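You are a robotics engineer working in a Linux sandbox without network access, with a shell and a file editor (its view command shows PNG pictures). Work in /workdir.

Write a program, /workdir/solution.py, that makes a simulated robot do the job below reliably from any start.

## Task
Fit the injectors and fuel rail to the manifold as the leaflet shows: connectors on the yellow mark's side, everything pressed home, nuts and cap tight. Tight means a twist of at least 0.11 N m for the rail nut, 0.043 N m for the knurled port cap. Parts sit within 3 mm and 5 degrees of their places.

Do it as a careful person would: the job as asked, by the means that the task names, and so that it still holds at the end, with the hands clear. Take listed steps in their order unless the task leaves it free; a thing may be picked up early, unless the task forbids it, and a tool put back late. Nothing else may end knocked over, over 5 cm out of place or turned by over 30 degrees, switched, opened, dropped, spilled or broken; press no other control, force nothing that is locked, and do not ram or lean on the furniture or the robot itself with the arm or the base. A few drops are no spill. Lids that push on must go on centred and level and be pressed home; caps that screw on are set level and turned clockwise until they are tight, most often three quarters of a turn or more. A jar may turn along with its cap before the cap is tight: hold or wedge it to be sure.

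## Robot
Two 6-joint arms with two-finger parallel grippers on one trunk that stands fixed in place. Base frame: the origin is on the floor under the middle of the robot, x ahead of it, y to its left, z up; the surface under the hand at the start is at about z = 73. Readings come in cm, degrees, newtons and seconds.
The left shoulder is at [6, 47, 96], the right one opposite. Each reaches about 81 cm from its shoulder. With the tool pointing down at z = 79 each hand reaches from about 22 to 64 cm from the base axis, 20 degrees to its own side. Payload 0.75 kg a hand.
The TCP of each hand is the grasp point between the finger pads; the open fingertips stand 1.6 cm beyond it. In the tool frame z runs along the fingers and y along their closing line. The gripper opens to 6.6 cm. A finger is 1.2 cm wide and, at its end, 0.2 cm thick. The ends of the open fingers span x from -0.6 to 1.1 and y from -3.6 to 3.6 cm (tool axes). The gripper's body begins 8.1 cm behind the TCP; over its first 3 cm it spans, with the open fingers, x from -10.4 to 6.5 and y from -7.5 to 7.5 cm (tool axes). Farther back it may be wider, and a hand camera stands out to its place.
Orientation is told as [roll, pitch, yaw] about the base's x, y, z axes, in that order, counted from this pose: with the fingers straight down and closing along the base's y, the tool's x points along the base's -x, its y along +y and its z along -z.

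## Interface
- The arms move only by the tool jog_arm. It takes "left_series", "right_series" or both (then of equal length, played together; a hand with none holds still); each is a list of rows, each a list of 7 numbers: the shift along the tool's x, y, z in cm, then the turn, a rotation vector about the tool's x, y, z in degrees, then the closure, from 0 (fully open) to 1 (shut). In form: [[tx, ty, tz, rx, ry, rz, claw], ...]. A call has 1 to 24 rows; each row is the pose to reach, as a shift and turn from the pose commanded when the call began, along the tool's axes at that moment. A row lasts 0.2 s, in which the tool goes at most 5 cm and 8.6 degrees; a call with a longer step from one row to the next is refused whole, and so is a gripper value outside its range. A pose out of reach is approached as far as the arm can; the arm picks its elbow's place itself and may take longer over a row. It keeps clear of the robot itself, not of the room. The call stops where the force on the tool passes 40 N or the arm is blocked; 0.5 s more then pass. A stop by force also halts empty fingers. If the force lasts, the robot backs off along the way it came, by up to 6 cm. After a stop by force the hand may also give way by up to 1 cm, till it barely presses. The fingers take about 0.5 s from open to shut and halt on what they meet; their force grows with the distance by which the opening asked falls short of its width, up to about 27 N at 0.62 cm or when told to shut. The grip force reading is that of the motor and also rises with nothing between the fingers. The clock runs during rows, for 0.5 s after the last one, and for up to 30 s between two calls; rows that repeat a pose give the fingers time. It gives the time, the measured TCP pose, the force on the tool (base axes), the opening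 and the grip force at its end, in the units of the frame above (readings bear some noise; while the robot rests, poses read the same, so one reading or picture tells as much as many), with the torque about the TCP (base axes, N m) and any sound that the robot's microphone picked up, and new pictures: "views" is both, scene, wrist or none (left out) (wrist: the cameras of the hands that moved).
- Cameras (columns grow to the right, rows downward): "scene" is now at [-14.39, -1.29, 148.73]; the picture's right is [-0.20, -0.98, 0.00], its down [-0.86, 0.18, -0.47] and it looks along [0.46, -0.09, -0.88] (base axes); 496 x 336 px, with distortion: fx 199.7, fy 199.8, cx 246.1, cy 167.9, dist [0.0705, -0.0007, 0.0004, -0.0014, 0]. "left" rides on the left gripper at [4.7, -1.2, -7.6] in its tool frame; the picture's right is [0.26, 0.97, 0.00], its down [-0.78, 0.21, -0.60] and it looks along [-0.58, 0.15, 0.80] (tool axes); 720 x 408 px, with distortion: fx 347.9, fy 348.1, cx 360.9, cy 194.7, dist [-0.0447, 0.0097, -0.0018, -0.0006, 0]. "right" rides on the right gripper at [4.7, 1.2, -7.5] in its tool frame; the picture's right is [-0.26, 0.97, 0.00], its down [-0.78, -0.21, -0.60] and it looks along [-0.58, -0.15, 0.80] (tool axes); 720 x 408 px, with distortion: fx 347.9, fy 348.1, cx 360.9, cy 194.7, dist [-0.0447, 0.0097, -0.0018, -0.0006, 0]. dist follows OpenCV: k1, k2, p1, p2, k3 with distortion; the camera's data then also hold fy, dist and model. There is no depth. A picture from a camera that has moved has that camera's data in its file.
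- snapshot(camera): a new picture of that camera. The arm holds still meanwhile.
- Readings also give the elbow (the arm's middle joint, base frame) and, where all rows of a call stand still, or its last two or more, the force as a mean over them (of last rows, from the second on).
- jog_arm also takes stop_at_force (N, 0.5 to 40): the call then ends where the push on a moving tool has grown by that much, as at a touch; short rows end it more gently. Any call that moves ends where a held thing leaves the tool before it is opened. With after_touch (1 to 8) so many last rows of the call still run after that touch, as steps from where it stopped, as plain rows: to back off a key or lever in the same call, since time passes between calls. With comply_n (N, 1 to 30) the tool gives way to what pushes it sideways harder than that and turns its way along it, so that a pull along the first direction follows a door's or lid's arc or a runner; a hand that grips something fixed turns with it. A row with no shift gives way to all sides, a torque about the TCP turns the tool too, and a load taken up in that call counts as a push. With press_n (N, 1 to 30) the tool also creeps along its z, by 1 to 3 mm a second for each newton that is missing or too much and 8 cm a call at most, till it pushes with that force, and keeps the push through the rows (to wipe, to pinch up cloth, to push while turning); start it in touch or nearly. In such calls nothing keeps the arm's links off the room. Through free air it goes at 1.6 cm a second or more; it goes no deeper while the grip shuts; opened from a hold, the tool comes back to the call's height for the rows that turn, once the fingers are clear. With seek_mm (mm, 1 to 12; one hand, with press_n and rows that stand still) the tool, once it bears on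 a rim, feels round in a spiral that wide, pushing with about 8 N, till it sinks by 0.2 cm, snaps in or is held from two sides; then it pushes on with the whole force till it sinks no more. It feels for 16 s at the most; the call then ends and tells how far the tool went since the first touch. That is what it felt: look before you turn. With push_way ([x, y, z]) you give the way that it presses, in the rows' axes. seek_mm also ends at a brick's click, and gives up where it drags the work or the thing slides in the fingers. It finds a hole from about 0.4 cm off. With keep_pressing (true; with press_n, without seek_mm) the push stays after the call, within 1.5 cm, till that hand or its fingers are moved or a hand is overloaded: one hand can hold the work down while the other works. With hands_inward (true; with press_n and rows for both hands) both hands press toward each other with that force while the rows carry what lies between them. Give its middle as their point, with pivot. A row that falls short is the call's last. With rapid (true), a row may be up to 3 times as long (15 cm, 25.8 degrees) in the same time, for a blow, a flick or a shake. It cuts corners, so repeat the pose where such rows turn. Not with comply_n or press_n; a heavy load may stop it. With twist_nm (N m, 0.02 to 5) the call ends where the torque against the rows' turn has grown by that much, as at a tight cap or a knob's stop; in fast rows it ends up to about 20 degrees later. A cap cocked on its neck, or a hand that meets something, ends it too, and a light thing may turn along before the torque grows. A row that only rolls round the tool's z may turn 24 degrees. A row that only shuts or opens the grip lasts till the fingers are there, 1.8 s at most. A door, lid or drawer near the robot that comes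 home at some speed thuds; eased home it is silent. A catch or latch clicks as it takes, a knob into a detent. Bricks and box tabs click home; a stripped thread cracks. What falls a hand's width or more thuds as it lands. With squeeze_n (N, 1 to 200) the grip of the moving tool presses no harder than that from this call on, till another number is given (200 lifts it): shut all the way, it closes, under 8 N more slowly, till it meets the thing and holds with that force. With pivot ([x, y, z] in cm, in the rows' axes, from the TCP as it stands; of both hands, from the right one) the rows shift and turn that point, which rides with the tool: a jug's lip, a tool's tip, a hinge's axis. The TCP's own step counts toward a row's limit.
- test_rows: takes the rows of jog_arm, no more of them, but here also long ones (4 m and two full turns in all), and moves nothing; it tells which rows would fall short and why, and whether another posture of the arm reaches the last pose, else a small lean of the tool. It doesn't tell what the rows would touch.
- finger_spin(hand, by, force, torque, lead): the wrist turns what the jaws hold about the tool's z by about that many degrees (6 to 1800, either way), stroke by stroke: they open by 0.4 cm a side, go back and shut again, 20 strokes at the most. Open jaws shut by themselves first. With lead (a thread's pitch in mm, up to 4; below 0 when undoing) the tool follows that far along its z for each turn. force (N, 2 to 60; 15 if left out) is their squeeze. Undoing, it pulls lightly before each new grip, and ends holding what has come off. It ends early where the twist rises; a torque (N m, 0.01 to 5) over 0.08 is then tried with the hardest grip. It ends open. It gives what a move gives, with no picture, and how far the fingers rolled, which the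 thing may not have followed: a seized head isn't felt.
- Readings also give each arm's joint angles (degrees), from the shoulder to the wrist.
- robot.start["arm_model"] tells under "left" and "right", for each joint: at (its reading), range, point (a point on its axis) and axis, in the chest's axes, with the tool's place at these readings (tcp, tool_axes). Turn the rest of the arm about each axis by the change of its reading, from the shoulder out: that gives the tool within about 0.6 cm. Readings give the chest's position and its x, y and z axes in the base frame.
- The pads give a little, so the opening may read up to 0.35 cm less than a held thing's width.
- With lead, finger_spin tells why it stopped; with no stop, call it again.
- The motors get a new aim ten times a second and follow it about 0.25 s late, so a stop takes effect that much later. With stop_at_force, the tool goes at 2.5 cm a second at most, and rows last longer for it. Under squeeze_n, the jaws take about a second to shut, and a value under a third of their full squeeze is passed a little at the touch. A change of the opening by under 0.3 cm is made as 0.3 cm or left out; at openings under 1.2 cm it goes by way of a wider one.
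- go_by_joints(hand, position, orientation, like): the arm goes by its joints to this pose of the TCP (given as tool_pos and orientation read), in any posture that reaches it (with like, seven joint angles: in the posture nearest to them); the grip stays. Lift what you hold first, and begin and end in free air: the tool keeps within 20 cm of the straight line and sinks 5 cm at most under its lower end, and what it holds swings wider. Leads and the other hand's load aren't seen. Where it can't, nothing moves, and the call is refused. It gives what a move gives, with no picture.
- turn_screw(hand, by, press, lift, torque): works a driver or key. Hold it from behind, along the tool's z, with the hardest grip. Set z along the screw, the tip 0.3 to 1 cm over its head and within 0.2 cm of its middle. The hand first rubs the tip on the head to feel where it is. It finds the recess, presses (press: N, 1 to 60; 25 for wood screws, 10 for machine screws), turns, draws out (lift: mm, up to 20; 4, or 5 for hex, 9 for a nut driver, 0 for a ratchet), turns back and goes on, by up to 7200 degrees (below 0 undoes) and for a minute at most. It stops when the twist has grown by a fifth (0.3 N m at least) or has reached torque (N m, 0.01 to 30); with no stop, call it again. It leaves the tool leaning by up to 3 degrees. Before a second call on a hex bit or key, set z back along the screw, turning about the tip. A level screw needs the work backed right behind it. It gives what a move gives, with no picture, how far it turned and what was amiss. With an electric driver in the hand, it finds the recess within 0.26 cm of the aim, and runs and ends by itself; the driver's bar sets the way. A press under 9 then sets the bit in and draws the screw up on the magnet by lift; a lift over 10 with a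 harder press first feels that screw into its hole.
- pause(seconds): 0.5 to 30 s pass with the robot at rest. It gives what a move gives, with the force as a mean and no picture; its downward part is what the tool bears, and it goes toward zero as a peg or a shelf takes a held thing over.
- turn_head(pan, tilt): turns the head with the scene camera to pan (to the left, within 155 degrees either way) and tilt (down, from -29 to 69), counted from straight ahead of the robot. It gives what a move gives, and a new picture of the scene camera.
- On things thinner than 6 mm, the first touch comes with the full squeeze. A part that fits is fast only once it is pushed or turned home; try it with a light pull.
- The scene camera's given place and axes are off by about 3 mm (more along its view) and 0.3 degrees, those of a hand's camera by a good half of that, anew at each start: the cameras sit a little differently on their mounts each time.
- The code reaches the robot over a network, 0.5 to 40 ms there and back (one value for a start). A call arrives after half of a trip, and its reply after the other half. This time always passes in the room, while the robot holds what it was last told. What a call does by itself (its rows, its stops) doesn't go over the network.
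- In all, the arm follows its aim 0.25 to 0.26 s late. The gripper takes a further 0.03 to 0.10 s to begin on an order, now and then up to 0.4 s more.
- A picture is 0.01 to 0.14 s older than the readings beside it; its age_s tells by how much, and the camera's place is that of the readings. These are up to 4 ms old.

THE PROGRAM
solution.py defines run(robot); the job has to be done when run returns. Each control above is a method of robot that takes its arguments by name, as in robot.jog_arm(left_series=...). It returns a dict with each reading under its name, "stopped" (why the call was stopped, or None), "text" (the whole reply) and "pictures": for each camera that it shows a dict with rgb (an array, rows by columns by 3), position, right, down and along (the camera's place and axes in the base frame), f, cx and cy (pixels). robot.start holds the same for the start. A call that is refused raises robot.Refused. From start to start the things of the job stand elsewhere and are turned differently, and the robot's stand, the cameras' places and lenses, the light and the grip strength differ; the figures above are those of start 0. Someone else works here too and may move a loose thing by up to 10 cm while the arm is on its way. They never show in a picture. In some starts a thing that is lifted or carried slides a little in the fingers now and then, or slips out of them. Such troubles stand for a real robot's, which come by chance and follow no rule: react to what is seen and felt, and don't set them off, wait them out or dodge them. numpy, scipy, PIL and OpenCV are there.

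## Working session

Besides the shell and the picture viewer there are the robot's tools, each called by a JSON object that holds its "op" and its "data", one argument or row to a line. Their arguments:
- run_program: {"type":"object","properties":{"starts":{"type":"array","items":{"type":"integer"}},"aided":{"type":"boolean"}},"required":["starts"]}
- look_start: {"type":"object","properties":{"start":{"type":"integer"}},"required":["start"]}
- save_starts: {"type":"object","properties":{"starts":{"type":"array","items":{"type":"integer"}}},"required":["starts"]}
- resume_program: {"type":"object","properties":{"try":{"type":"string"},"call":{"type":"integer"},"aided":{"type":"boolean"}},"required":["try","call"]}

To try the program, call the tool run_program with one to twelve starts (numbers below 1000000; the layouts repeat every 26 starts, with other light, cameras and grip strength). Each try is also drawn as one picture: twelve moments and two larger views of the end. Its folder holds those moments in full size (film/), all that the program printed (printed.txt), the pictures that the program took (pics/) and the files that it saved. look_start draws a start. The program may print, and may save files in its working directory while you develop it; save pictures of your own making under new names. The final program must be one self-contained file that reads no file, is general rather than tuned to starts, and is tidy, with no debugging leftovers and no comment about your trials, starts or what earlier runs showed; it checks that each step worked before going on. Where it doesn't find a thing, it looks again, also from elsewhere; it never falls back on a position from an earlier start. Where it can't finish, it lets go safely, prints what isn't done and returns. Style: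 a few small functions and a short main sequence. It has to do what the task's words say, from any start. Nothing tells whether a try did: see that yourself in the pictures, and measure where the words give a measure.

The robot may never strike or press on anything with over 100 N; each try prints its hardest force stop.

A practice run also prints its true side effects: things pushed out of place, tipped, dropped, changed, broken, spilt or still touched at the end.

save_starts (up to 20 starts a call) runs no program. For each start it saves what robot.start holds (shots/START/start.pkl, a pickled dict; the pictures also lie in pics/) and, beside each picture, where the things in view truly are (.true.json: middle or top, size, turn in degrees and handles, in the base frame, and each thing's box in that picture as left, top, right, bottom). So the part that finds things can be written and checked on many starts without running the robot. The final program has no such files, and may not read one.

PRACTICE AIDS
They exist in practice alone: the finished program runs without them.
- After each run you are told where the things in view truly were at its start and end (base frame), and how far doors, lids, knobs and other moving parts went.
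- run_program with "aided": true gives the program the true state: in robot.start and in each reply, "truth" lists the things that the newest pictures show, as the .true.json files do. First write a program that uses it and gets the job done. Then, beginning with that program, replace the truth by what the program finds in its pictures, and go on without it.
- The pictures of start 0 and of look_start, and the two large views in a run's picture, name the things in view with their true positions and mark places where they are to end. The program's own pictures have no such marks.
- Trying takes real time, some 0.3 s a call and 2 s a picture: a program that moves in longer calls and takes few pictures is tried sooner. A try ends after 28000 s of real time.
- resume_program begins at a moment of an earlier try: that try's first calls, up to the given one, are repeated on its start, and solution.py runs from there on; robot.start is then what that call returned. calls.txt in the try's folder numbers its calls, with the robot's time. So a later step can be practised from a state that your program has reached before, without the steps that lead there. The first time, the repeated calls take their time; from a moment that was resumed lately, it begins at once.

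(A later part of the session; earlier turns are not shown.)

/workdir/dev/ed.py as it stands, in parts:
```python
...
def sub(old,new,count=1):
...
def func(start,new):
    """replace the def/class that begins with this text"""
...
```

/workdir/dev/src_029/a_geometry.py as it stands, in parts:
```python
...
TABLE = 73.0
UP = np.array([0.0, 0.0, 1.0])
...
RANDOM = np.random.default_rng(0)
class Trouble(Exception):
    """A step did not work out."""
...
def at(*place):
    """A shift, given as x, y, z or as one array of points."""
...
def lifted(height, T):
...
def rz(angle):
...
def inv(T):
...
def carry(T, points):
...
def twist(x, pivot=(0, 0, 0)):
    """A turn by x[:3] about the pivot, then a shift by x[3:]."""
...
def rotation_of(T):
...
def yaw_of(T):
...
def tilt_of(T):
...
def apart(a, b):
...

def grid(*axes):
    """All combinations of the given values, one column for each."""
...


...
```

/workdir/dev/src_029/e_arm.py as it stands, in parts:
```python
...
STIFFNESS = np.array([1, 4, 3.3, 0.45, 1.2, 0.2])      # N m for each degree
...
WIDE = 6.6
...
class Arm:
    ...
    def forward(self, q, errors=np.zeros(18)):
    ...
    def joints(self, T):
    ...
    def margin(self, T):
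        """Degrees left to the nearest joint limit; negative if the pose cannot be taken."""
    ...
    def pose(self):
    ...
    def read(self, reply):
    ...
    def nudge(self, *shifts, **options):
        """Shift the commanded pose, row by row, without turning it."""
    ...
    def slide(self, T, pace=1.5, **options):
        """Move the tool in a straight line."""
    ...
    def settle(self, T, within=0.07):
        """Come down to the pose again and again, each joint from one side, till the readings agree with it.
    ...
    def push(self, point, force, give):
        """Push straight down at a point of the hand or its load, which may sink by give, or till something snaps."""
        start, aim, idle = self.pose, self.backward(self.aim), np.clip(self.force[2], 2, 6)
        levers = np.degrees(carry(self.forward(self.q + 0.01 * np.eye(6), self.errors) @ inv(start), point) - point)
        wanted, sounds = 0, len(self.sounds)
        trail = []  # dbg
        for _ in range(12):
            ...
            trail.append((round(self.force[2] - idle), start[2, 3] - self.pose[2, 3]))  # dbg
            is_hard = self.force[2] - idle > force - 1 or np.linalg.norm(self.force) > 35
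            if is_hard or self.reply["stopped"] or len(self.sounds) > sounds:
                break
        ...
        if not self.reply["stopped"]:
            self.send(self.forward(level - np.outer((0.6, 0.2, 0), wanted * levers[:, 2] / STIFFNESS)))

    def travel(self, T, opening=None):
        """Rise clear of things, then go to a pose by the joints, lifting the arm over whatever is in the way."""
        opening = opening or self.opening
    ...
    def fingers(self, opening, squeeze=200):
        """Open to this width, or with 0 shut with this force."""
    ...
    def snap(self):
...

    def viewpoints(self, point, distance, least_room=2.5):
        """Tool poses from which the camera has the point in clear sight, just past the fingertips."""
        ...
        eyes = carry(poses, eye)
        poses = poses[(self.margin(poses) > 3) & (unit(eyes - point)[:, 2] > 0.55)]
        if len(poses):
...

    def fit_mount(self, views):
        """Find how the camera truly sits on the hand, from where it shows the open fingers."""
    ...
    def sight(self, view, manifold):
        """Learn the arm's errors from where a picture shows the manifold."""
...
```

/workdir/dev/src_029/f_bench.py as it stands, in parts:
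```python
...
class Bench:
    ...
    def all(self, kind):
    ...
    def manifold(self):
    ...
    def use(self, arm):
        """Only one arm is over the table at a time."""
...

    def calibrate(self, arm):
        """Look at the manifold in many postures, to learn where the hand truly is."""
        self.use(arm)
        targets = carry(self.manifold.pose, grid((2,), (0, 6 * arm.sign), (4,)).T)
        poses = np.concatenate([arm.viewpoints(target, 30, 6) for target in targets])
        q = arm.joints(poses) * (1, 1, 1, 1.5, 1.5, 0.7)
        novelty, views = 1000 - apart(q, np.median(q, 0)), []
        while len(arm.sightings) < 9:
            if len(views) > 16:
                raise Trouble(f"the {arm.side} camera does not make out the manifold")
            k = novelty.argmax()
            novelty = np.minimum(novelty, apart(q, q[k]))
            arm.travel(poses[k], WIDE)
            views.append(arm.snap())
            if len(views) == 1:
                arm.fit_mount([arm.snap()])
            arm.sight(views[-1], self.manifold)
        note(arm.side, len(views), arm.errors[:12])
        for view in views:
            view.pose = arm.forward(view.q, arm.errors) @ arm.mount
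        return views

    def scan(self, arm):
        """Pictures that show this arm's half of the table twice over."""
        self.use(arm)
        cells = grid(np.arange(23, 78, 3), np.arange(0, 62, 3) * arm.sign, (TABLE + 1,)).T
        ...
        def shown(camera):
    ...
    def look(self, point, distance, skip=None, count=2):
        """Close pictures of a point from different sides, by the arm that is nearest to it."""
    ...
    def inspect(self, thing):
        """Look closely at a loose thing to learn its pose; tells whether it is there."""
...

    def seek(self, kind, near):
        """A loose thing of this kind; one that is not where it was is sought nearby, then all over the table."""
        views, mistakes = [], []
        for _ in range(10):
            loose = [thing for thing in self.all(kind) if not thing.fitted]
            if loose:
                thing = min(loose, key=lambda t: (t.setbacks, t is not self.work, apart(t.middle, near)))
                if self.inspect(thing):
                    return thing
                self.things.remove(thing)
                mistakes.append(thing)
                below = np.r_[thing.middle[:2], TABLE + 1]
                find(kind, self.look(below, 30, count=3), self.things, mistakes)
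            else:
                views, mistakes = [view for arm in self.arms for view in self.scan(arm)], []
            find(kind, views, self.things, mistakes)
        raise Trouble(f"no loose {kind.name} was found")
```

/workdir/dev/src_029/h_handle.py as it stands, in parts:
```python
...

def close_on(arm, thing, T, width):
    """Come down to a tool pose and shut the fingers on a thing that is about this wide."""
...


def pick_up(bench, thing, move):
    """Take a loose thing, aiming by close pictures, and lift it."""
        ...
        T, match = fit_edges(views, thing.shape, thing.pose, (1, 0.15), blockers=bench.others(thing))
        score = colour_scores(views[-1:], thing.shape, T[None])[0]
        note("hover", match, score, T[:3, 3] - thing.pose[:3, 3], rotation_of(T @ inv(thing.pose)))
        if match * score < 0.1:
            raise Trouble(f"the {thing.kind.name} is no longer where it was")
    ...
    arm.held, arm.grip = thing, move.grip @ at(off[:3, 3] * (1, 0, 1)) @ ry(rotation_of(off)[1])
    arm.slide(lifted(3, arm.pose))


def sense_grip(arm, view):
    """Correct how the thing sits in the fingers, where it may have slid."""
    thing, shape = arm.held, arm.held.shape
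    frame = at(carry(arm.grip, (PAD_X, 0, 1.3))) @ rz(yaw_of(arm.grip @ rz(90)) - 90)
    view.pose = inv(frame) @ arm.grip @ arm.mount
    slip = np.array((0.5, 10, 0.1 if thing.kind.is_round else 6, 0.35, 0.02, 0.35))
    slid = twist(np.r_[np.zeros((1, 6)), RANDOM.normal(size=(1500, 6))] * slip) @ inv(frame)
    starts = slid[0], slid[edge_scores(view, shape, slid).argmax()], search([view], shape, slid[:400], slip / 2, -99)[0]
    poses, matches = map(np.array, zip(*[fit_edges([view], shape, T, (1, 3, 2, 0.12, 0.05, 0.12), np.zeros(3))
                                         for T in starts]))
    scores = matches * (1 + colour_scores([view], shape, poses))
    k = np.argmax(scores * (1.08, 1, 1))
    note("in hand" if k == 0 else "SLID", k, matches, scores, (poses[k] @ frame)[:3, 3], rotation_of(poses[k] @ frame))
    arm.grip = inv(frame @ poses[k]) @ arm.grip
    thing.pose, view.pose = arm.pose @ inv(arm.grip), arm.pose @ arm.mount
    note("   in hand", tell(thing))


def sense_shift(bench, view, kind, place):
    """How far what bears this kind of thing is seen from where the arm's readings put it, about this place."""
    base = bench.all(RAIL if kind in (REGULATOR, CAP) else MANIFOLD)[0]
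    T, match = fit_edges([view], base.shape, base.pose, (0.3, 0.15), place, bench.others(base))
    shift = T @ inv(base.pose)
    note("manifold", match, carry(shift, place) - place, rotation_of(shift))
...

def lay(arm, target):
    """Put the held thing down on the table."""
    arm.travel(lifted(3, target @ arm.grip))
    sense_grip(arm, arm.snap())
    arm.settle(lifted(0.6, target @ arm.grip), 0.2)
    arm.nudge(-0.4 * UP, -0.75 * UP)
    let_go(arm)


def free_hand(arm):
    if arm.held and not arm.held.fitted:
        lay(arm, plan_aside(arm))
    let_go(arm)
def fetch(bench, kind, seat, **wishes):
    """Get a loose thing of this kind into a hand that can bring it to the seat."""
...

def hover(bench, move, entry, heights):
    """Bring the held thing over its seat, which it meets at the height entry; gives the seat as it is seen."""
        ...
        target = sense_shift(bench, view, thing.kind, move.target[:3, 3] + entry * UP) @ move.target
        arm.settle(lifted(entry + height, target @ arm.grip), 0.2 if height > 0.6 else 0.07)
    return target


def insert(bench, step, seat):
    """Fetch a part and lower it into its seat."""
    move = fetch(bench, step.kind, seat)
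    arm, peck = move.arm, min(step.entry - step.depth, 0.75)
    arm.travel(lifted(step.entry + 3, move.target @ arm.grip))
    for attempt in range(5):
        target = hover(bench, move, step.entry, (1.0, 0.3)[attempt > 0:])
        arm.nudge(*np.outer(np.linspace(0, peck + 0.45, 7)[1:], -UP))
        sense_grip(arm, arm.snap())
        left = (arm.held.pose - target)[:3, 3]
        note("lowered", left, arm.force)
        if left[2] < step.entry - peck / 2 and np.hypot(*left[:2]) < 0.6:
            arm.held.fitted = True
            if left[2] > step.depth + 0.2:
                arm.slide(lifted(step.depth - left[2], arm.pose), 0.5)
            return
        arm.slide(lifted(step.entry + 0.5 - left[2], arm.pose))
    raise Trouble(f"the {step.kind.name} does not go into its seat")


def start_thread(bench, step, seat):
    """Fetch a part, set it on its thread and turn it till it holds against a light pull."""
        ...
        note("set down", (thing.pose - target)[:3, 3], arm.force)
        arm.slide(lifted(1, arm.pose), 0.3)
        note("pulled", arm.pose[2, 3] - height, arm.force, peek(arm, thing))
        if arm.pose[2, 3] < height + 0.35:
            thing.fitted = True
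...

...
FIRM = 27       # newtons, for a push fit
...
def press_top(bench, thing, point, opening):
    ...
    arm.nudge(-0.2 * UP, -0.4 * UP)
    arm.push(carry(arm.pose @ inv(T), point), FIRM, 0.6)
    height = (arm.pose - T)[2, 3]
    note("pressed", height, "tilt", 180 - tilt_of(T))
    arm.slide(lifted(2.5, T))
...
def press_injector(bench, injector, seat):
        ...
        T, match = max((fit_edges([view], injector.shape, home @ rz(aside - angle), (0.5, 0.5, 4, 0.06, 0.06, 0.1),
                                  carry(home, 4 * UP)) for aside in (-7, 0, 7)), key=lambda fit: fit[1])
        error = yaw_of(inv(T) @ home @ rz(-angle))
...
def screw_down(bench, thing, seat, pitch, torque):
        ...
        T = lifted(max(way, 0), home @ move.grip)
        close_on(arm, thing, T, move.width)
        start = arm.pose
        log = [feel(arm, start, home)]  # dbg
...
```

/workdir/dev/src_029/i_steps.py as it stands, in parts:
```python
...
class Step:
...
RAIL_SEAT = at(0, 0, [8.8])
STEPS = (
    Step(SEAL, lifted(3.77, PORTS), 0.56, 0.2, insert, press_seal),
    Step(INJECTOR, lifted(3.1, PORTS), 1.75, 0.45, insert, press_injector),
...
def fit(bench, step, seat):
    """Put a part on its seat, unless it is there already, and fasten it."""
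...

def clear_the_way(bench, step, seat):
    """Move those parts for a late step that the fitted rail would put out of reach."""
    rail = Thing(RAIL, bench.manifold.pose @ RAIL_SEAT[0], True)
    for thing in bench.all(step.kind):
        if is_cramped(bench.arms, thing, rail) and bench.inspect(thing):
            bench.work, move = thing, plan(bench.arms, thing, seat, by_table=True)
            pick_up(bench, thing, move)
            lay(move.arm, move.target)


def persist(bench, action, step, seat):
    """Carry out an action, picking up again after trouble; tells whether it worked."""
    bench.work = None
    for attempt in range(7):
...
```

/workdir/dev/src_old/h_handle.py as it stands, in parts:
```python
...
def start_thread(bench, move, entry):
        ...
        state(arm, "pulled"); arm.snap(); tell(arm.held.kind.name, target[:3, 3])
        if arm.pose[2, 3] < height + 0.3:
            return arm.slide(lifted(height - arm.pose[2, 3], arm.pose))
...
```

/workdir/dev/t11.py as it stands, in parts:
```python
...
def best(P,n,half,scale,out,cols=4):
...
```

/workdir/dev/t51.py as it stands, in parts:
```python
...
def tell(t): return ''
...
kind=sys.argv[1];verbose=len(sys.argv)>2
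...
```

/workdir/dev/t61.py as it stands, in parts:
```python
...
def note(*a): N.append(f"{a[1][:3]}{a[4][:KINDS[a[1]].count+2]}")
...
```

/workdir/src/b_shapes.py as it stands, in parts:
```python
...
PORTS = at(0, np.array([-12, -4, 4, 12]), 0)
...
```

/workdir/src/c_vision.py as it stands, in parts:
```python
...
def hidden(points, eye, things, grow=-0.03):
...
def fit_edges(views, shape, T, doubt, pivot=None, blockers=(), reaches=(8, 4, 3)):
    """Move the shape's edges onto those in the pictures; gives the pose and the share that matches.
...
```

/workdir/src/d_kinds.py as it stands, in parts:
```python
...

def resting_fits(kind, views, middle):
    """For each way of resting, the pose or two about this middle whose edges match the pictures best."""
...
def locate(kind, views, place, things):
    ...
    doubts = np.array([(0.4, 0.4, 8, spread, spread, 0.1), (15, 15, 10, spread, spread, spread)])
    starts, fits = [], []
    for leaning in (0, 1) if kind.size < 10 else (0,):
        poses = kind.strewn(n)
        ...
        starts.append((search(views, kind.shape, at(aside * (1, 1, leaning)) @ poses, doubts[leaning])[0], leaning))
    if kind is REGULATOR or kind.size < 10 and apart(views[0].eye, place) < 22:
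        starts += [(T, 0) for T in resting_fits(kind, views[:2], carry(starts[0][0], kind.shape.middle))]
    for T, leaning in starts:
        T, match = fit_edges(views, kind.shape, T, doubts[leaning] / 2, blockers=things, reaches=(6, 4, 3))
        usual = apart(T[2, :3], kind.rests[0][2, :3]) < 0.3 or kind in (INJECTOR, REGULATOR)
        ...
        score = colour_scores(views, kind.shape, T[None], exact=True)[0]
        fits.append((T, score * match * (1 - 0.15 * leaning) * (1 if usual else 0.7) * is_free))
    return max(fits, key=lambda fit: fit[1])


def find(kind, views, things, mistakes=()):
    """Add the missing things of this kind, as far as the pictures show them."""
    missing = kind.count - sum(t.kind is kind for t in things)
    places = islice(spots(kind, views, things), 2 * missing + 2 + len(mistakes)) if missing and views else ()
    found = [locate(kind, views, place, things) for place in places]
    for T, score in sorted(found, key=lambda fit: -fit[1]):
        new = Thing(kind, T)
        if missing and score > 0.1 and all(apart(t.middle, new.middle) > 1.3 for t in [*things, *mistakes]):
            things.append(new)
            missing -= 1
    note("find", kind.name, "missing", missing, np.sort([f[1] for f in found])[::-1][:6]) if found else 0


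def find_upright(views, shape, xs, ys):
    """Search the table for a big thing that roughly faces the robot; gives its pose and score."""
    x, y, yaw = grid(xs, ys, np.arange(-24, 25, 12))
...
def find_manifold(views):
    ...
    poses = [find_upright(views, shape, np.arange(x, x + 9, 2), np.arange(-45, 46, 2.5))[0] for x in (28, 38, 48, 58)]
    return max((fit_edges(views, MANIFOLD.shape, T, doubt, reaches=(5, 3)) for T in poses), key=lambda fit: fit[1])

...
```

View /workdir/v/o.jpg

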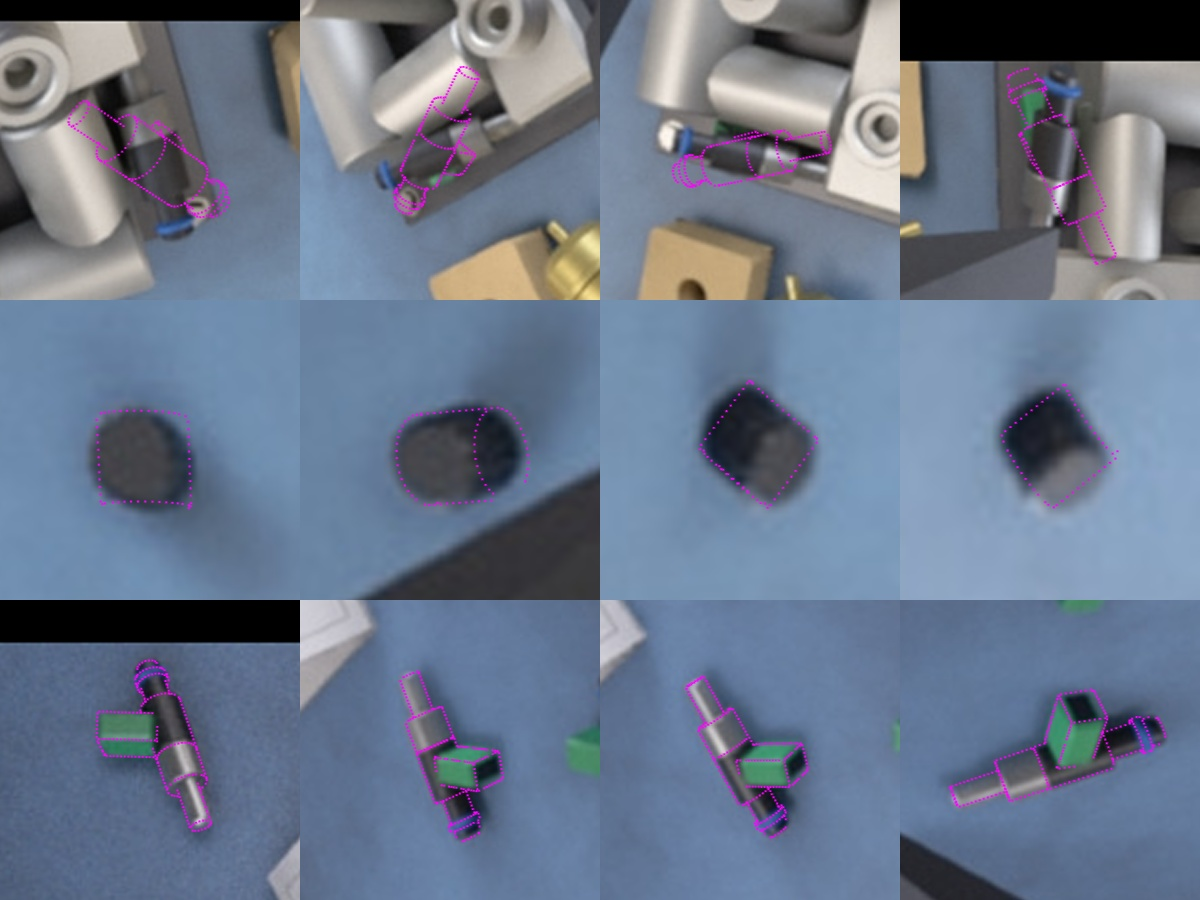

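```bash
cd /workdir; python3 - <<'EOF'
exec(open('dev/ed.py').read())
func("def resting_fits",'''
def resting_fits(kind, views, place, things):
    """For each way of resting with the telling patch near this place, the poses whose edges match best."""
    heights, steps = np.arange(0, 6, 0.25), np.linspace(-0.1, 0.1, 9) * kind.size
    column = place * (1, 1, 0) + np.outer(TABLE + heights + 0.1, UP)
    ground = heights[np.argmax(clearance(things, column[:, None], np.zeros(1)) > 0)]
    shifts = at(place * (1, 1, 0) + grid(steps, steps, (ground,)).T)
    for rest in kind.rests:
        yaws = np.arange(0, 360, 360 if kind.is_round and abs(rest[2, 2]) > 0.99 else 70 / kind.size)
        T = kind.strewn(1, [rest])
        groups = shifts @ rz(yaws)[:, None] @ at(-carry(T, kind.patch[0]) * (1, 1, 0)) @ T
        scores = np.array([sum(edge_scores(view, kind.shape, poses) for view in views) for poses in groups])
        yield from (groups[k, scores[k].argmax()] for k in np.argsort(-scores.max(1))[:2])
''')
sub('''    if kind is REGULATOR or kind.size < 10 and apart(views[0].eye, place) < 22:
        starts += [(T, 0) for T in resting_fits(kind, views[:2], carry(starts[0][0], kind.shape.middle))]
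''','''    if kind.size < 10:
        starts += [(T, 0) for T in resting_fits(kind, views[:2], carry(starts[0][0], kind.patch[0]), things)]
''')
sub('''    for T, leaning in starts:
        T, match''','''
    def refined(T, leaning):
        T, match''')
sub('''        fits.append((T, score * match * (1 - 0.15 * leaning) * (1 if usual else 0.7) * is_free))
    return max(fits, key=lambda fit: fit[1])
''','''        return T, score * match * (1 - 0.15 * leaning) * (1 if usual else 0.7) * is_free

    fits = sorted((refined(*start) for start in starts), key=score_of)[-3:]
    return max(fits + [refined(T, 1) for T, _ in fits], key=score_of)
''')
sub("    starts, fits = [], []\n","    starts = []\n")
sub("def grid(*axes):","def score_of(fit):\n    return fit[1]\n\n\ndef grid(*axes):")
sub("for T in poses), key=lambda fit: fit[1])","for T in poses), key=score_of)")
sub("for aside in (-7, 0, 7)), key=lambda fit: fit[1])","for aside in (-7, 0, 7)), key=score_of)")
func("def find(kind",'''
def find(kind, views, things, mistakes=()):
    """Add the missing things of this kind, as far as the pictures show them."""
    missing, found = kind.count - sum(t.kind is kind for t in things), []
    for place in islice(spots(kind, views, things), 2 * missing + 5) if missing and views else ():
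        T, score = locate(kind, views, place, things)
        new = Thing(kind, T)
        twins = [fit for fit in found if apart(fit[0].middle, new.middle) < 1.3]
        if score > 0.11 and all(apart(t.middle, new.middle) > 1.3 for t in mistakes):
            found = [fit for fit in found if fit not in twins] + [max(twins + [(new, score)], key=score_of)]
        if sum(score > 0.3 for _, score in found) == missing:
            break
    things += [thing for thing, _ in sorted(found, key=score_of, reverse=True)[:missing]]
    note("find", kind.name, "missing", missing, np.sort([f[1] for f in found])[::-1][:6]) if missing else 0
''')
EOF
time (python3 dev/t61.py 029_start{1,4,5,8} > /tmp/a.txt & python3 dev/t61.py 029_start{12,22,26} > /tmp/b.txt; wait); cat /tmp/a.txt /tmp/b.txt
```

```text
029_start1 42 16 46s [-0.31 -0.09  0.  ] rai[0.5] boa[0.74] reg[0.55] inj[0.43 0.43 0.39 0.36] sea[0.6  0.56 0.5  0.25] spa[0.71 0.71 0.14] nut[0.31 0.3 ] cap[0.56 0.22]
029_start4 38 16 46s [0.51 0.35 0.  ] rai[0.46] boa[0.7] reg[0.47] inj[0.4  0.37 0.24 0.2 ] sea[0.52 0.47 0.45 0.44] spa[0.73 0.67] nut[0.4  0.36] cap[0.45 0.13 0.13]
    BAD spacer [ 29.43 -35.26  74.23] [ 0.53 -0.21  0.03] 0 0
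    BAD nut [ 42.32 -40.91  73.51] [0.61 0.04 0.  ] 0 0
    BAD cap [ 35.66 -36.46  73.73] [ 0.55 -0.11 -0.07] 0 0
029_start5 32 16 52s [ 0.52  0.31 -0.01] rai[0.46] boa[0.69] reg[0.59] inj[0.39 0.39 0.34 0.33] sea[0.59 0.51 0.48 0.46] spa[0.67 0.59] nut[0.37 0.29] cap[0.47]
029_start8 38 16 45s [0.83 0.12 0.02] rai[0.49] boa[0.65] reg[0.3] inj[0.43 0.43 0.37 0.35] sea[0.54 0.53 0.49 0.47] spa[0.67 0.63] nut[0.33 0.31] cap[0.4]
    BAD regulator [53.93 15.49 75.16] [-0.1  -0.03  0.04] 45 78
029_start12 39 16 51s [ 0.78  0.46 -0.05] rai[0.5] boa[0.61] reg[0.38] inj[0.5  0.48 0.46 0.43] sea[0.57 0.56 0.54 0.49] spa[0.74 0.73 0.22] nut[0.33 0.29] cap[0.36]
029_start22 38 16 41s [ 0.57  0.14 -0.04] rai[0.5] boa[0.67] reg[0.42] inj[0.43 0.42 0.33 0.25] sea[0.56 0.51 0.5  0.45] spa[0.69 0.66 0.25] nut[0.36 0.35] cap[0.55]
029_start26 42 16 56s [ 0.91  1.14 -0.07] rai[0.45] boa[0.51] reg[0.44] inj[0.38 0.36 0.33 0.29] sea[0.54 0.44 0.38 0.37] spa[0.58 0.51 0.21] nut[0.3  0.29] cap[0.41]
real	3m12.508s
user	5m38.823s
sys	0m1.396s
```

```bash
cd /workdir; python3 - <<'EOF'
exec(open('dev/ed.py').read())
func("def sense_grip",'''
def sense_grip(arm, view):
    """Correct how the thing sits in the fingers, where it may have slid."""
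    thing, shape = arm.held, arm.held.shape
    frame = at(carry(arm.grip, (PAD_X, 0, 1.3))) @ rz(yaw_of(arm.grip @ rz(90)) - 90)
    view.pose = inv(frame) @ arm.grip @ arm.mount
    rock = 3 if thing.kind in (INJECTOR, REGULATOR) else 1
    slip = np.array((rock, 10, 1 if thing.kind.is_round else 6, 0.35, 0.06, 0.35))
    slid = twist(RANDOM.normal(size=(5, 300, 6)) * np.linspace(0, 1.6, 300)[:, None] * slip) @ inv(frame)
    starts = [inv(frame), search([view], shape, slid[0], slip / 2, -99)[0]]
    starts += [poses[edge_scores(view, shape, poses).argmax()] for poses in slid]

    def refined(T):
        T, match = fit_edges([view], shape, T, (rock, 3, 2, 0.12, 0.05, 0.12), np.zeros(3), reaches=(7, 4, 3))
        change = np.r_[rotation_of(T @ frame), (T @ frame)[:3, 3]]
        return T, match + 0.4 * colour_scores([view], shape, T[None], True)[0] - 0.06 * np.linalg.norm(change / slip)

    T, score = max(map(refined, starts), key=score_of)
    note("in hand" if np.abs(rotation_of(T @ frame)).max() < 6 and apart((T @ frame)[:3, 3], 0) < 0.3 else "SLID", score, (T @ frame)[:3, 3], rotation_of(T @ frame))
    arm.grip = inv(frame @ T) @ arm.grip
    thing.pose, view.pose = arm.pose @ inv(arm.grip), arm.pose @ arm.mount
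    note("   in hand", round(tilt_of(thing.pose)), tell(thing))
''')
func("def close_on",'''
def close_on(arm, thing, T, width, within=0.1):
    """Come down to a tool pose and shut the fingers on a thing that is about this wide."""
    if apart(arm.pose[:2, 3], T[:2, 3]) > 2.5 * within:
        arm.settle(lifted(0.6, T), 0.3)
    arm.settle(T, within)
    arm.fingers(0, thing.kind.squeeze)
    if not -0.7 < arm.width - width < 0.65:
        note("width", arm.width, width)
        raise Trouble(f"the fingers missed the {thing.kind.name}")
''')
sub("score = colour_scores(views[-1:], thing.shape, T[None])[0]","score = colour_scores(views, thing.shape, T[None], exact=True)[0]")
sub("if match * score < 0.1:","if match < 0.4 or score < 0.2:")
sub('''    arm.slide(lifted(3, arm.pose))


def sense_grip''','''    arm.slide(lifted(3, arm.pose))
    sense_grip(arm, arm.snap())


def sense_grip''')
func("def lay(",'''
def lay(arm, target):
    """Put the held thing down on the table, and let it come to rest between the fingers."""
    arm.travel(lifted(3, target @ arm.grip))
    sense_grip(arm, arm.snap())
    arm.settle(lifted(0.6, target @ arm.grip), 0.2)
    arm.nudge(-0.4 * UP, -0.7 * UP)
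    arm.held.pose, arm.held = target, None
    for wider in (0.6, 0, 1.8):
        arm.fingers(min(arm.opening + wider, WIDE))
    arm.slide(lifted(3, arm.pose))
''')
func("def insert(",'''
def insert(bench, step, seat):
    """Fetch a part and lower it into its seat."""
    move = fetch(bench, step.kind, seat)
    arm, thing, peck, drift = move.arm, move.arm.held, min(step.entry - step.depth, 0.75), np.zeros(3)
    arm.travel(lifted(step.entry + 3, move.target @ arm.grip))
    for attempt in range(6):
        target = hover(bench, move, step.entry, (1.0, 0.3)[attempt > 0:], -drift)
        arm.nudge(*np.outer(np.linspace(0, 1.2 * peck + 0.3, 7)[1:], -UP))
        sense_grip(arm, arm.snap())
        left = thing.middle - carry(target, thing.shape.middle)
        note("lowered", left, arm.force)
        if left[2] < step.entry + 0.3 - peck and np.hypot(*left[:2]) < 0.25 + 0.3 * peck:
            thing.fitted = True
            if left[2] > step.depth + 0.25:
                arm.slide(lifted(step.depth - left[2], arm.pose), 0.5)
            return
        drift = np.clip(drift + 0.4 * left * (1, 1, 0), -0.15, 0.15)
        arm.slide(lifted(step.entry + 0.6 - left[2], arm.pose))
    raise Trouble(f"the {step.kind.name} does not go into its seat")
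''')
sub("def hover(bench, move, entry, heights):","def hover(bench, move, entry, heights, aside=(0, 0, 0)):")
sub("arm.settle(lifted(entry + height, target @ arm.grip), 0.2","arm.settle(lifted(entry + height, at(aside) @ target @ arm.grip), 0.2")
sub("Step(SEAL, lifted(3.77, PORTS), 0.56, 0.2,","Step(SEAL, lifted(3.77, PORTS), 0.56, 0.46,")
sub("arm.slide(lifted(1, arm.pose), 0.3)","arm.slide(lifted(0.7, arm.pose), 0.3)")
sub("if arm.pose[2, 3] < height + 0.35:","if arm.pose[2, 3] < height + 0.3:")
# push tells the lowest height
sub('''or till something snaps."""''','''or till something snaps.

        Gives the lowest height that the tool has reached.
        """''')
sub("        wanted, sounds = 0, len(self.sounds)\n","        wanted, sounds, lowest = 0, len(self.sounds), start[2, 3]\n")
sub("            is_hard = self.force[2] - idle > force - 1 or np.linalg.norm(self.force) > 35\n","            lowest = min(lowest, self.pose[2, 3])\n            is_hard = self.force[2] - idle > force - 1 or np.linalg.norm(self.force) > 35\n")
sub("wanted * levers[:, 2] / STIFFNESS)))\n\n","wanted * levers[:, 2] / STIFFNESS)))\n        return lowest\n\n")
sub('''    arm.push(carry(arm.pose @ inv(T), point), FIRM, 0.6)
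    height = (arm.pose - T)[2, 3]
''','''    height = arm.push(carry(arm.pose @ inv(T), point), FIRM, 0.6) - T[2, 3]
''')
sub('''        close_on(arm, thing, T, move.width)
        start''','''        close_on(arm, thing, T, move.width, 0.2)
        start''')
# viewpoints and looking
sub("poses = poses[(self.margin(poses) > 3) & (unit","poses = poses[(self.margin(poses) > 8) & (unit")
sub('''    def viewpoints(self''','''    def views_from(self, T):
        """A picture from this pose, or none if the hand does not get there."""
        try:
            self.travel(T, WIDE)
        except Trouble as trouble:
            note("no view", trouble)
            return []
        return [self.snap()]

    def viewpoints(self''')
func("    def calibrate",'''
    def calibrate(self, arm):
        """Look at the manifold in many postures, to learn where the hand truly is."""
        self.use(arm)
        targets = carry(self.manifold.pose, grid((2,), (0, 6 * arm.sign), (4,)).T)
        postures = arm.joints(np.concatenate([arm.viewpoints(target, 30, 6) for target in targets]))
        q = postures * (1, 1, 1, 1.5, 1.5, 0.7)
        novelty, views = 1000 - apart(q, np.median(q, 0)), []
        for _ in range(18):
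            k = novelty.argmax()
            novelty = np.minimum(novelty, apart(q, q[k]))
            for view in arm.views_from(arm.forward(postures[k], arm.errors)):
                if not views:
                    arm.fit_mount([arm.snap()])
                arm.sight(view, self.manifold)
                views.append(view)
            if len(arm.sightings) == 9:
                break
        else:
            raise Trouble(f"the {arm.side} camera does not make out the manifold")
        note(arm.side, len(views), arm.errors[:12])
        for view in views:
            view.pose = arm.forward(view.q, arm.errors) @ arm.mount
        return views
''')
sub('''            arm.travel(poses[k], WIDE)
            views.append(arm.snap())
            counts += shown(views[-1].pose) & ~hidden(cells, views[-1].eye, self.things)
''','''            for view in arm.views_from(poses[k]):
                views.append(view)
                counts += shown(view.pose) & ~hidden(cells, view.eye, self.things)
''')
sub('''            arm.travel(poses[k], WIDE)
            views.append(arm.snap())
            cost +=''','''            views += arm.views_from(poses[k])
            cost +=''')
func("    def seek",'''
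    def seek(self, kind, near):
        """A loose thing of this kind; one that is not where it was is sought nearby, then all over the table."""
        views, mistakes = [], []
        for _ in range(5):
            if all(thing.fitted for thing in self.all(kind)):
                views = views or [view for arm in self.arms for view in self.scan(arm)]
                find(kind, views, self.things, mistakes[1:])
            loose = [thing for thing in self.all(kind) if not thing.fitted]
            if not loose:
                break
            thing = min(loose, key=lambda t: (t.setbacks, t is not self.work, apart(t.middle, near)))
            if self.inspect(thing):
                return thing
            self.things.remove(thing)
            find(kind, self.look(np.r_[thing.middle[:2], TABLE + 1], 30, count=3), self.things, mistakes)
            mistakes.append(thing)
        raise Trouble(f"no loose {kind.name} was found")
''')
func("def clear_the_way",'''
def clear_the_way(bench, step, seat):
    """Move those parts for a late step that the fitted rail would put out of reach."""
    rail = Thing(RAIL, bench.manifold.pose @ RAIL_SEAT[0], True)
    for thing in bench.all(step.kind):
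        if thing is bench.work or is_cramped(bench.arms, thing, rail):
            bench.work = thing
            thing = bench.work = bench.seek(step.kind, thing.middle)
        if is_cramped(bench.arms, thing, rail):
            move = plan(bench.arms, thing, seat, by_table=True)
            pick_up(bench, thing, move)
            lay(move.arm, move.target)
''')
EOF
grep -n "def views_from" -A10 src/e_arm.py | head -3
(python3 dev/t51.py injector v > /tmp/a.txt; python3 dev/t51.py regulator v >> /tmp/a.txt) & (for k in seal nut cap spacer rail; do python3 dev/t51.py $k; done > /tmp/b.txt); wait; grep -E "^4 (3|42)|S:|mean" /tmp/a.txt | cut -c1-250; cat /tmp/b.txt
```

```text
271:    def views_from(self, T):
272-        """A picture from this pose, or none if the hand does not get there."""
273-        try:
12 488S:91/91 0.2 -0.0
4 347:4/4 0.0 -0.1 | 350:6/6 0.1 -0.2 | 357:8/8 0.0 -0.2 | 359:8/8 0.1 -0.3 | 366:10/10 0.1 -0.2 | 368:10/11 0.0 -0.3 | 371:14/13 0.1 -0.3 | 373:14/14 0.1 -0.3 | 380S:19/17 0.2 -0.1
4 421:6/7 0.0 -0.0 | 425:6/7 0.1 +0.0 | 433:6/8 0.0 -0.1 | 435:8/9 0.0 -0.2 | 443:7/8 0.0 -0.1 | 445:7/8 0.1 -0.1 | 450:9/11 0.0 -0.1 | 452:9/11 0.1 -0.0 | 458S:13/13 0.1 -0.2 | 460:12/13 0.0 -0.2 | 468:14/17 0.2 -0.4 | 472:103/103 0.3 -0.0
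injector 101 mean [-0.23  0.08  0.01] abs [0.73 0.08 0.12] p90 [1.48 0.15 0.21]
12 1467S:87/51 0.4 -0.1
12 1490S:12/32 0.0 +0.2 | 1493:10/31 0.0 +0.3 | 1501:8/22 0.0 +0.2 | 1503:8/22 0.0 +0.2 | 1510:7/20 0.0 +0.2 | 1512:8/21 0.1 +0.2 | 1517:45/38 0.1 +0.1
12 1620S:19/18 0.0 +0.1 | 1623:1/1 0.0 +0.0 | 1628:2/1 0.0 +0.0
regulator 12 mean [-3.97  0.08  0.14] abs [11.82  0.08  0.15] p90 [20.47  0.12  0.24]
seal 146 mean [-1.34  0.09 -0.  ] abs [2.29 0.09 0.08] p90 [4.11 0.18 0.16]
nut 12 mean [-0.32  0.09  0.13] abs [0.99 0.09 0.16] p90 [1.46 0.16 0.26]
cap 3 mean [-0.09  0.03 -0.17] abs [0.89 0.03 0.17] p90 [1.16 0.05 0.19]
spacer 14 mean [-1.1   0.1   0.09] abs [2.19 0.1  0.09] p90 [6.46 0.17 0.17]
rail 6 mean [-0.96  0.13 -0.03] abs [1.45 0.13 0.03] p90 [1.8  0.17 0.07]
```

```bash
cd /workdir && ls && wc -l src/*.py && cat dev/go.sh && cat dev/build.py && cat dev/devtail.py | head -120; free -m
```

```text
__pycache__
dev
pics
runs
shots
solution.py
src
start0
v
  104 src/a_geometry.py
  219 src/b_shapes.py
  212 src/c_vision.py
  226 src/d_kinds.py
  322 src/e_arm.py
  147 src/f_bench.py
  118 src/g_plan.py
  284 src/h_handle.py
  111 src/i_steps.py
 1743 total
#!/bin/bash
# go.sh [run call [steps]]
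cd /workdir; python3 dev/build.py dev/devtail.py
if [ -n "$3" ]; then echo "STATE['steps']=$3" >> solution.py; fi
python3 -m py_compile solution.py; python3 -m pyflakes solution.py 2>/dev/null | grep -v "redefinition\|imported but"
if [ -n "$1" ]; then ls /workdir/runs/$1*/ck_$2.pkl | tee dev/resume.txt; fi
import glob,sys
src=''.join(open(f).read() for f in sorted(glob.glob('/workdir/src/[a-y]_*.py')))
for f in sys.argv[1:]: src+=open(f).read()
open('/workdir/solution.py','w').write(src)


import pickle, time, traceback, os, json
np.set_printoptions(precision=2, suppress=True, linewidth=200)
cv2.setNumThreads(1)
CALLS, CROPS, TRUTH, STATE = [0], [], [], dict(pages=0)
NOTES, OUT = open('notes.txt', 'w'), open('out.pkl', 'wb')
def note(*a):
    a = [round(float(x), 2) if isinstance(x, (float, np.floating)) else x for x in a]
    NOTES.write(' '.join(map(str, [f"[{CALLS[0]}]", *a])) + '\n'); NOTES.flush()
class Spy:
    def __init__(s, robot): s._r = robot; s.start = robot.start; s.Refused = robot.Refused
    def __getattr__(s, name):
        f = getattr(s._r, name)
        def call(**kw):
            try: rep = f(**kw)
            finally: CALLS[0] += 1
            extra = [l for l in rep['text'].split('\n') if not l.startswith(('left_', 'right_', 'chest', 'head', 'clock', 'truth', 'taken')) and 'joints allow' not in l and 'stops so far' not in l]
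            pickle.dump(('log', (CALLS[0], name, kw, {k: v for k, v in rep.items() if k not in ('pictures', 'text') and (k != 'truth' or name == 'snapshot')}, extra)), OUT)
            if (extra or rep.get('stopped')) and 'torque grew' not in str(rep.get('stopped')): note('   !', name, ' | '.join(extra).replace('the commanded pose is now the measured one', '')[:300])
            if 'truth' in rep: TRUTH[:] = rep['truth']
            if CALLS[0] > STATE.get('limit', 3500): raise SystemError('call limit')
            return rep
        return call
def tell(thing):
    c = carry(thing.pose, thing.shape.corners); c = (c.min(0) + c.max(0)) / 2
    ts = [t for t in TRUTH if t['name'].endswith(thing.kind.name)]
    if not ts: return ''
    t = min(ts, key=lambda t: apart(t['centre'], c))
    return f"| true {t['centre'][:2]} z {t['foot_top_z']} tilt {t['tilt']} yaw {t['yaw']:.0f} mine-true {(c - t['centre']).round(1)}"
def peek(arm, thing):
    if not TRUTH: return ''
    arm.snap(); return tell(thing)
def feel(arm, start, home):
    r = arm.reply; D = arm.pose @ inv(start)
    return f"({yaw_of(D):.0f} w{arm.width:.2f} M{np.array(r[arm.side + '_wrist_torque'])[2]:.2f} d{apart(carry(D, home[:3, 3])[:2], home[:2, 3]):.2f}{'*' if r['stopped'] else ''})"
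def crop(v, P, cm, items, label, size=200):
    u = v.project(np.array(P, float)[None])[0]; scale = size / 2 / (cm * v.focus[0] / apart(P, v.eye))
    M = np.array([[scale, 0, size / 2 - scale * u[0]], [0, scale, size / 2 - scale * u[1]]])
    im = cv2.warpAffine(v.rgb, M, (size, size), flags=cv2.INTER_CUBIC)
    for shape, T, blockers in items:
        for p in v.outline(shape, T, blockers)[1]:
            cv2.circle(im, tuple((16 * (M @ np.r_[p, 1])).astype(int)), 8, (255, 0, 255), -1, cv2.LINE_AA, 4)
    cv2.putText(im, f'{CALLS[0]} {label}', (2, 11), 0, 0.4, (255, 255, 0), 1, cv2.LINE_AA)
    return im
def keep_crop(view, thing, label):
    CROPS.append(crop(view, thing.middle, min(0.6 * thing.kind.size + 0.8, 9), [(thing.shape, thing.pose, ())], label))
    if len(CROPS) == 45: flush_crops()
def flush_crops():
    if CROPS:
        ims = CROPS + [0 * CROPS[0]] * (-len(CROPS) % 9)
        cv2.imwrite(f"fits{STATE['pages']}.jpg", np.vstack([np.hstack(ims[i:i + 9]) for i in range(0, len(ims), 9)])[..., ::-1], [1, 90])
        STATE['pages'] += 1; CROPS.clear()
_sense_grip = sense_grip
def sense_grip(arm, view):
    r = _sense_grip(arm, view); keep_crop(view, arm.held, 'hand'); return r
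_snap = Arm.snap
def snap(self):
    v = _snap(self)
    d = {k: x for k, x in v.__dict__.items() if k not in ('smooth', 'colours')}
    d.update(call=CALLS[0], tool=self.pose, mount=self.mount, width=self.width, side=self.side, grip=self.grip, held=self.held and self.held.kind.name,
             things=[(t.kind.name, t.pose, t.fitted) for t in self.things], truth=list(TRUTH))
    d['rgb'] = cv2.imencode('.jpg', d['rgb'][..., ::-1], [cv2.IMWRITE_JPEG_QUALITY, 93, cv2.IMWRITE_JPEG_SAMPLING_FACTOR, cv2.IMWRITE_JPEG_SAMPLING_FACTOR_444])[1]; d['free'] = cv2.imencode('.png', d['free'])[1]
    pickle.dump(('view', d), OUT); OUT.flush()
    return v
Arm.snap = snap
KINDS = {k.name: k for k in LOOSE + (MANIFOLD, LEAFLET, base_plate().kind)}
def checkpoint(b, label, **extra):
    things = b.things + [b.work] * (b.work is not None and b.work not in b.things)
    st = dict(call=CALLS[0], things=[dict(t.__dict__, kind=t.kind.name) for t in things], n=len(b.things), busy=b.busy and b.busy.side, extra=extra, sounds=b.sounds,
              work=b.work and things.index(b.work), random=RANDOM.bit_generator.state, count=STATE['count'],
              arms=[dict({k: v for k, v in a.__dict__.items() if k not in ('robot', 'things', 'held', 'reply', 'sounds')}, held=a.held and b.things.index(a.held)) for a in b.arms])
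    pickle.dump(st, open(f'ck_{CALLS[0]}.pkl', 'wb')); note('CHECKPOINT', label, 'cpu', round(time.process_time()))
def restore(b, robot):
    st = pickle.load(open(open('/workdir/dev/resume.txt').read().strip(), 'rb')); CALLS[0] = st['call']
    b.robot = robot; things = []; b.sounds = st['sounds']; RANDOM.bit_generator.state = st['random']
    for d in st['things']:
        t = Thing(KINDS[d['kind']], d['pose']); t.__dict__.update(d, kind=t.kind); things.append(t)
    b.arms, b.things, b.work = [], things[:st['n']], st['work'] and things[st['work']]
    for d in st['arms']:
        a = Arm.__new__(Arm); a.__dict__.update(d); a.robot, a.things, a.sounds = robot, b.things, b.sounds
        a.held = d['held'] and b.things[d['held']]; a.read(robot.start); b.arms.append(a)
    b.busy = next((a for a in b.arms if a.side == st['busy']), None)
    STATE.update(skip=st['count'], work=b.work, trouble=st['extra'].get('trouble'))
_persist, _recover, _run = persist, recover, run
def recover(b, step, seat):
    checkpoint(b, 'trouble', trouble=True); _recover(b, step, seat)
def persist(b, action, step, seat):
    STATE['count'] = STATE.get('count', 0) + 1
    if STATE['count'] < STATE.get('skip', 0): return True
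    if STATE['count'] >= STATE.get('skip', 0) + STATE.get('steps', 99): raise SystemError('enough')
    def act(b, step, seat):
        if STATE.pop('trouble', None): b.work = STATE['work']; raise Trouble('resumed')
        action(b, step, seat)
    if not STATE.get('trouble') and (action is fit or STATE['count'] == 1): checkpoint(b, 'before ' + step.kind.name)
    return _persist(b, act, step, seat)
def run(robot):
    robot = Spy(robot)
    try:
        if robot.start['clock'] > 0:
            Bench.__init__, Bench.survey = restore, lambda b: None
        _run(robot)
    except Exception:
        note(traceback.format_exc()[-1500:]); print(traceback.format_exc()[-300:])
    flush_crops(); OUT.flush()
    note('cpu', time.process_time())
               total        used        free      shared  buff/cache   available
Mem:            3984         317        3382          13         513        3666
Swap:              0           0           0
```

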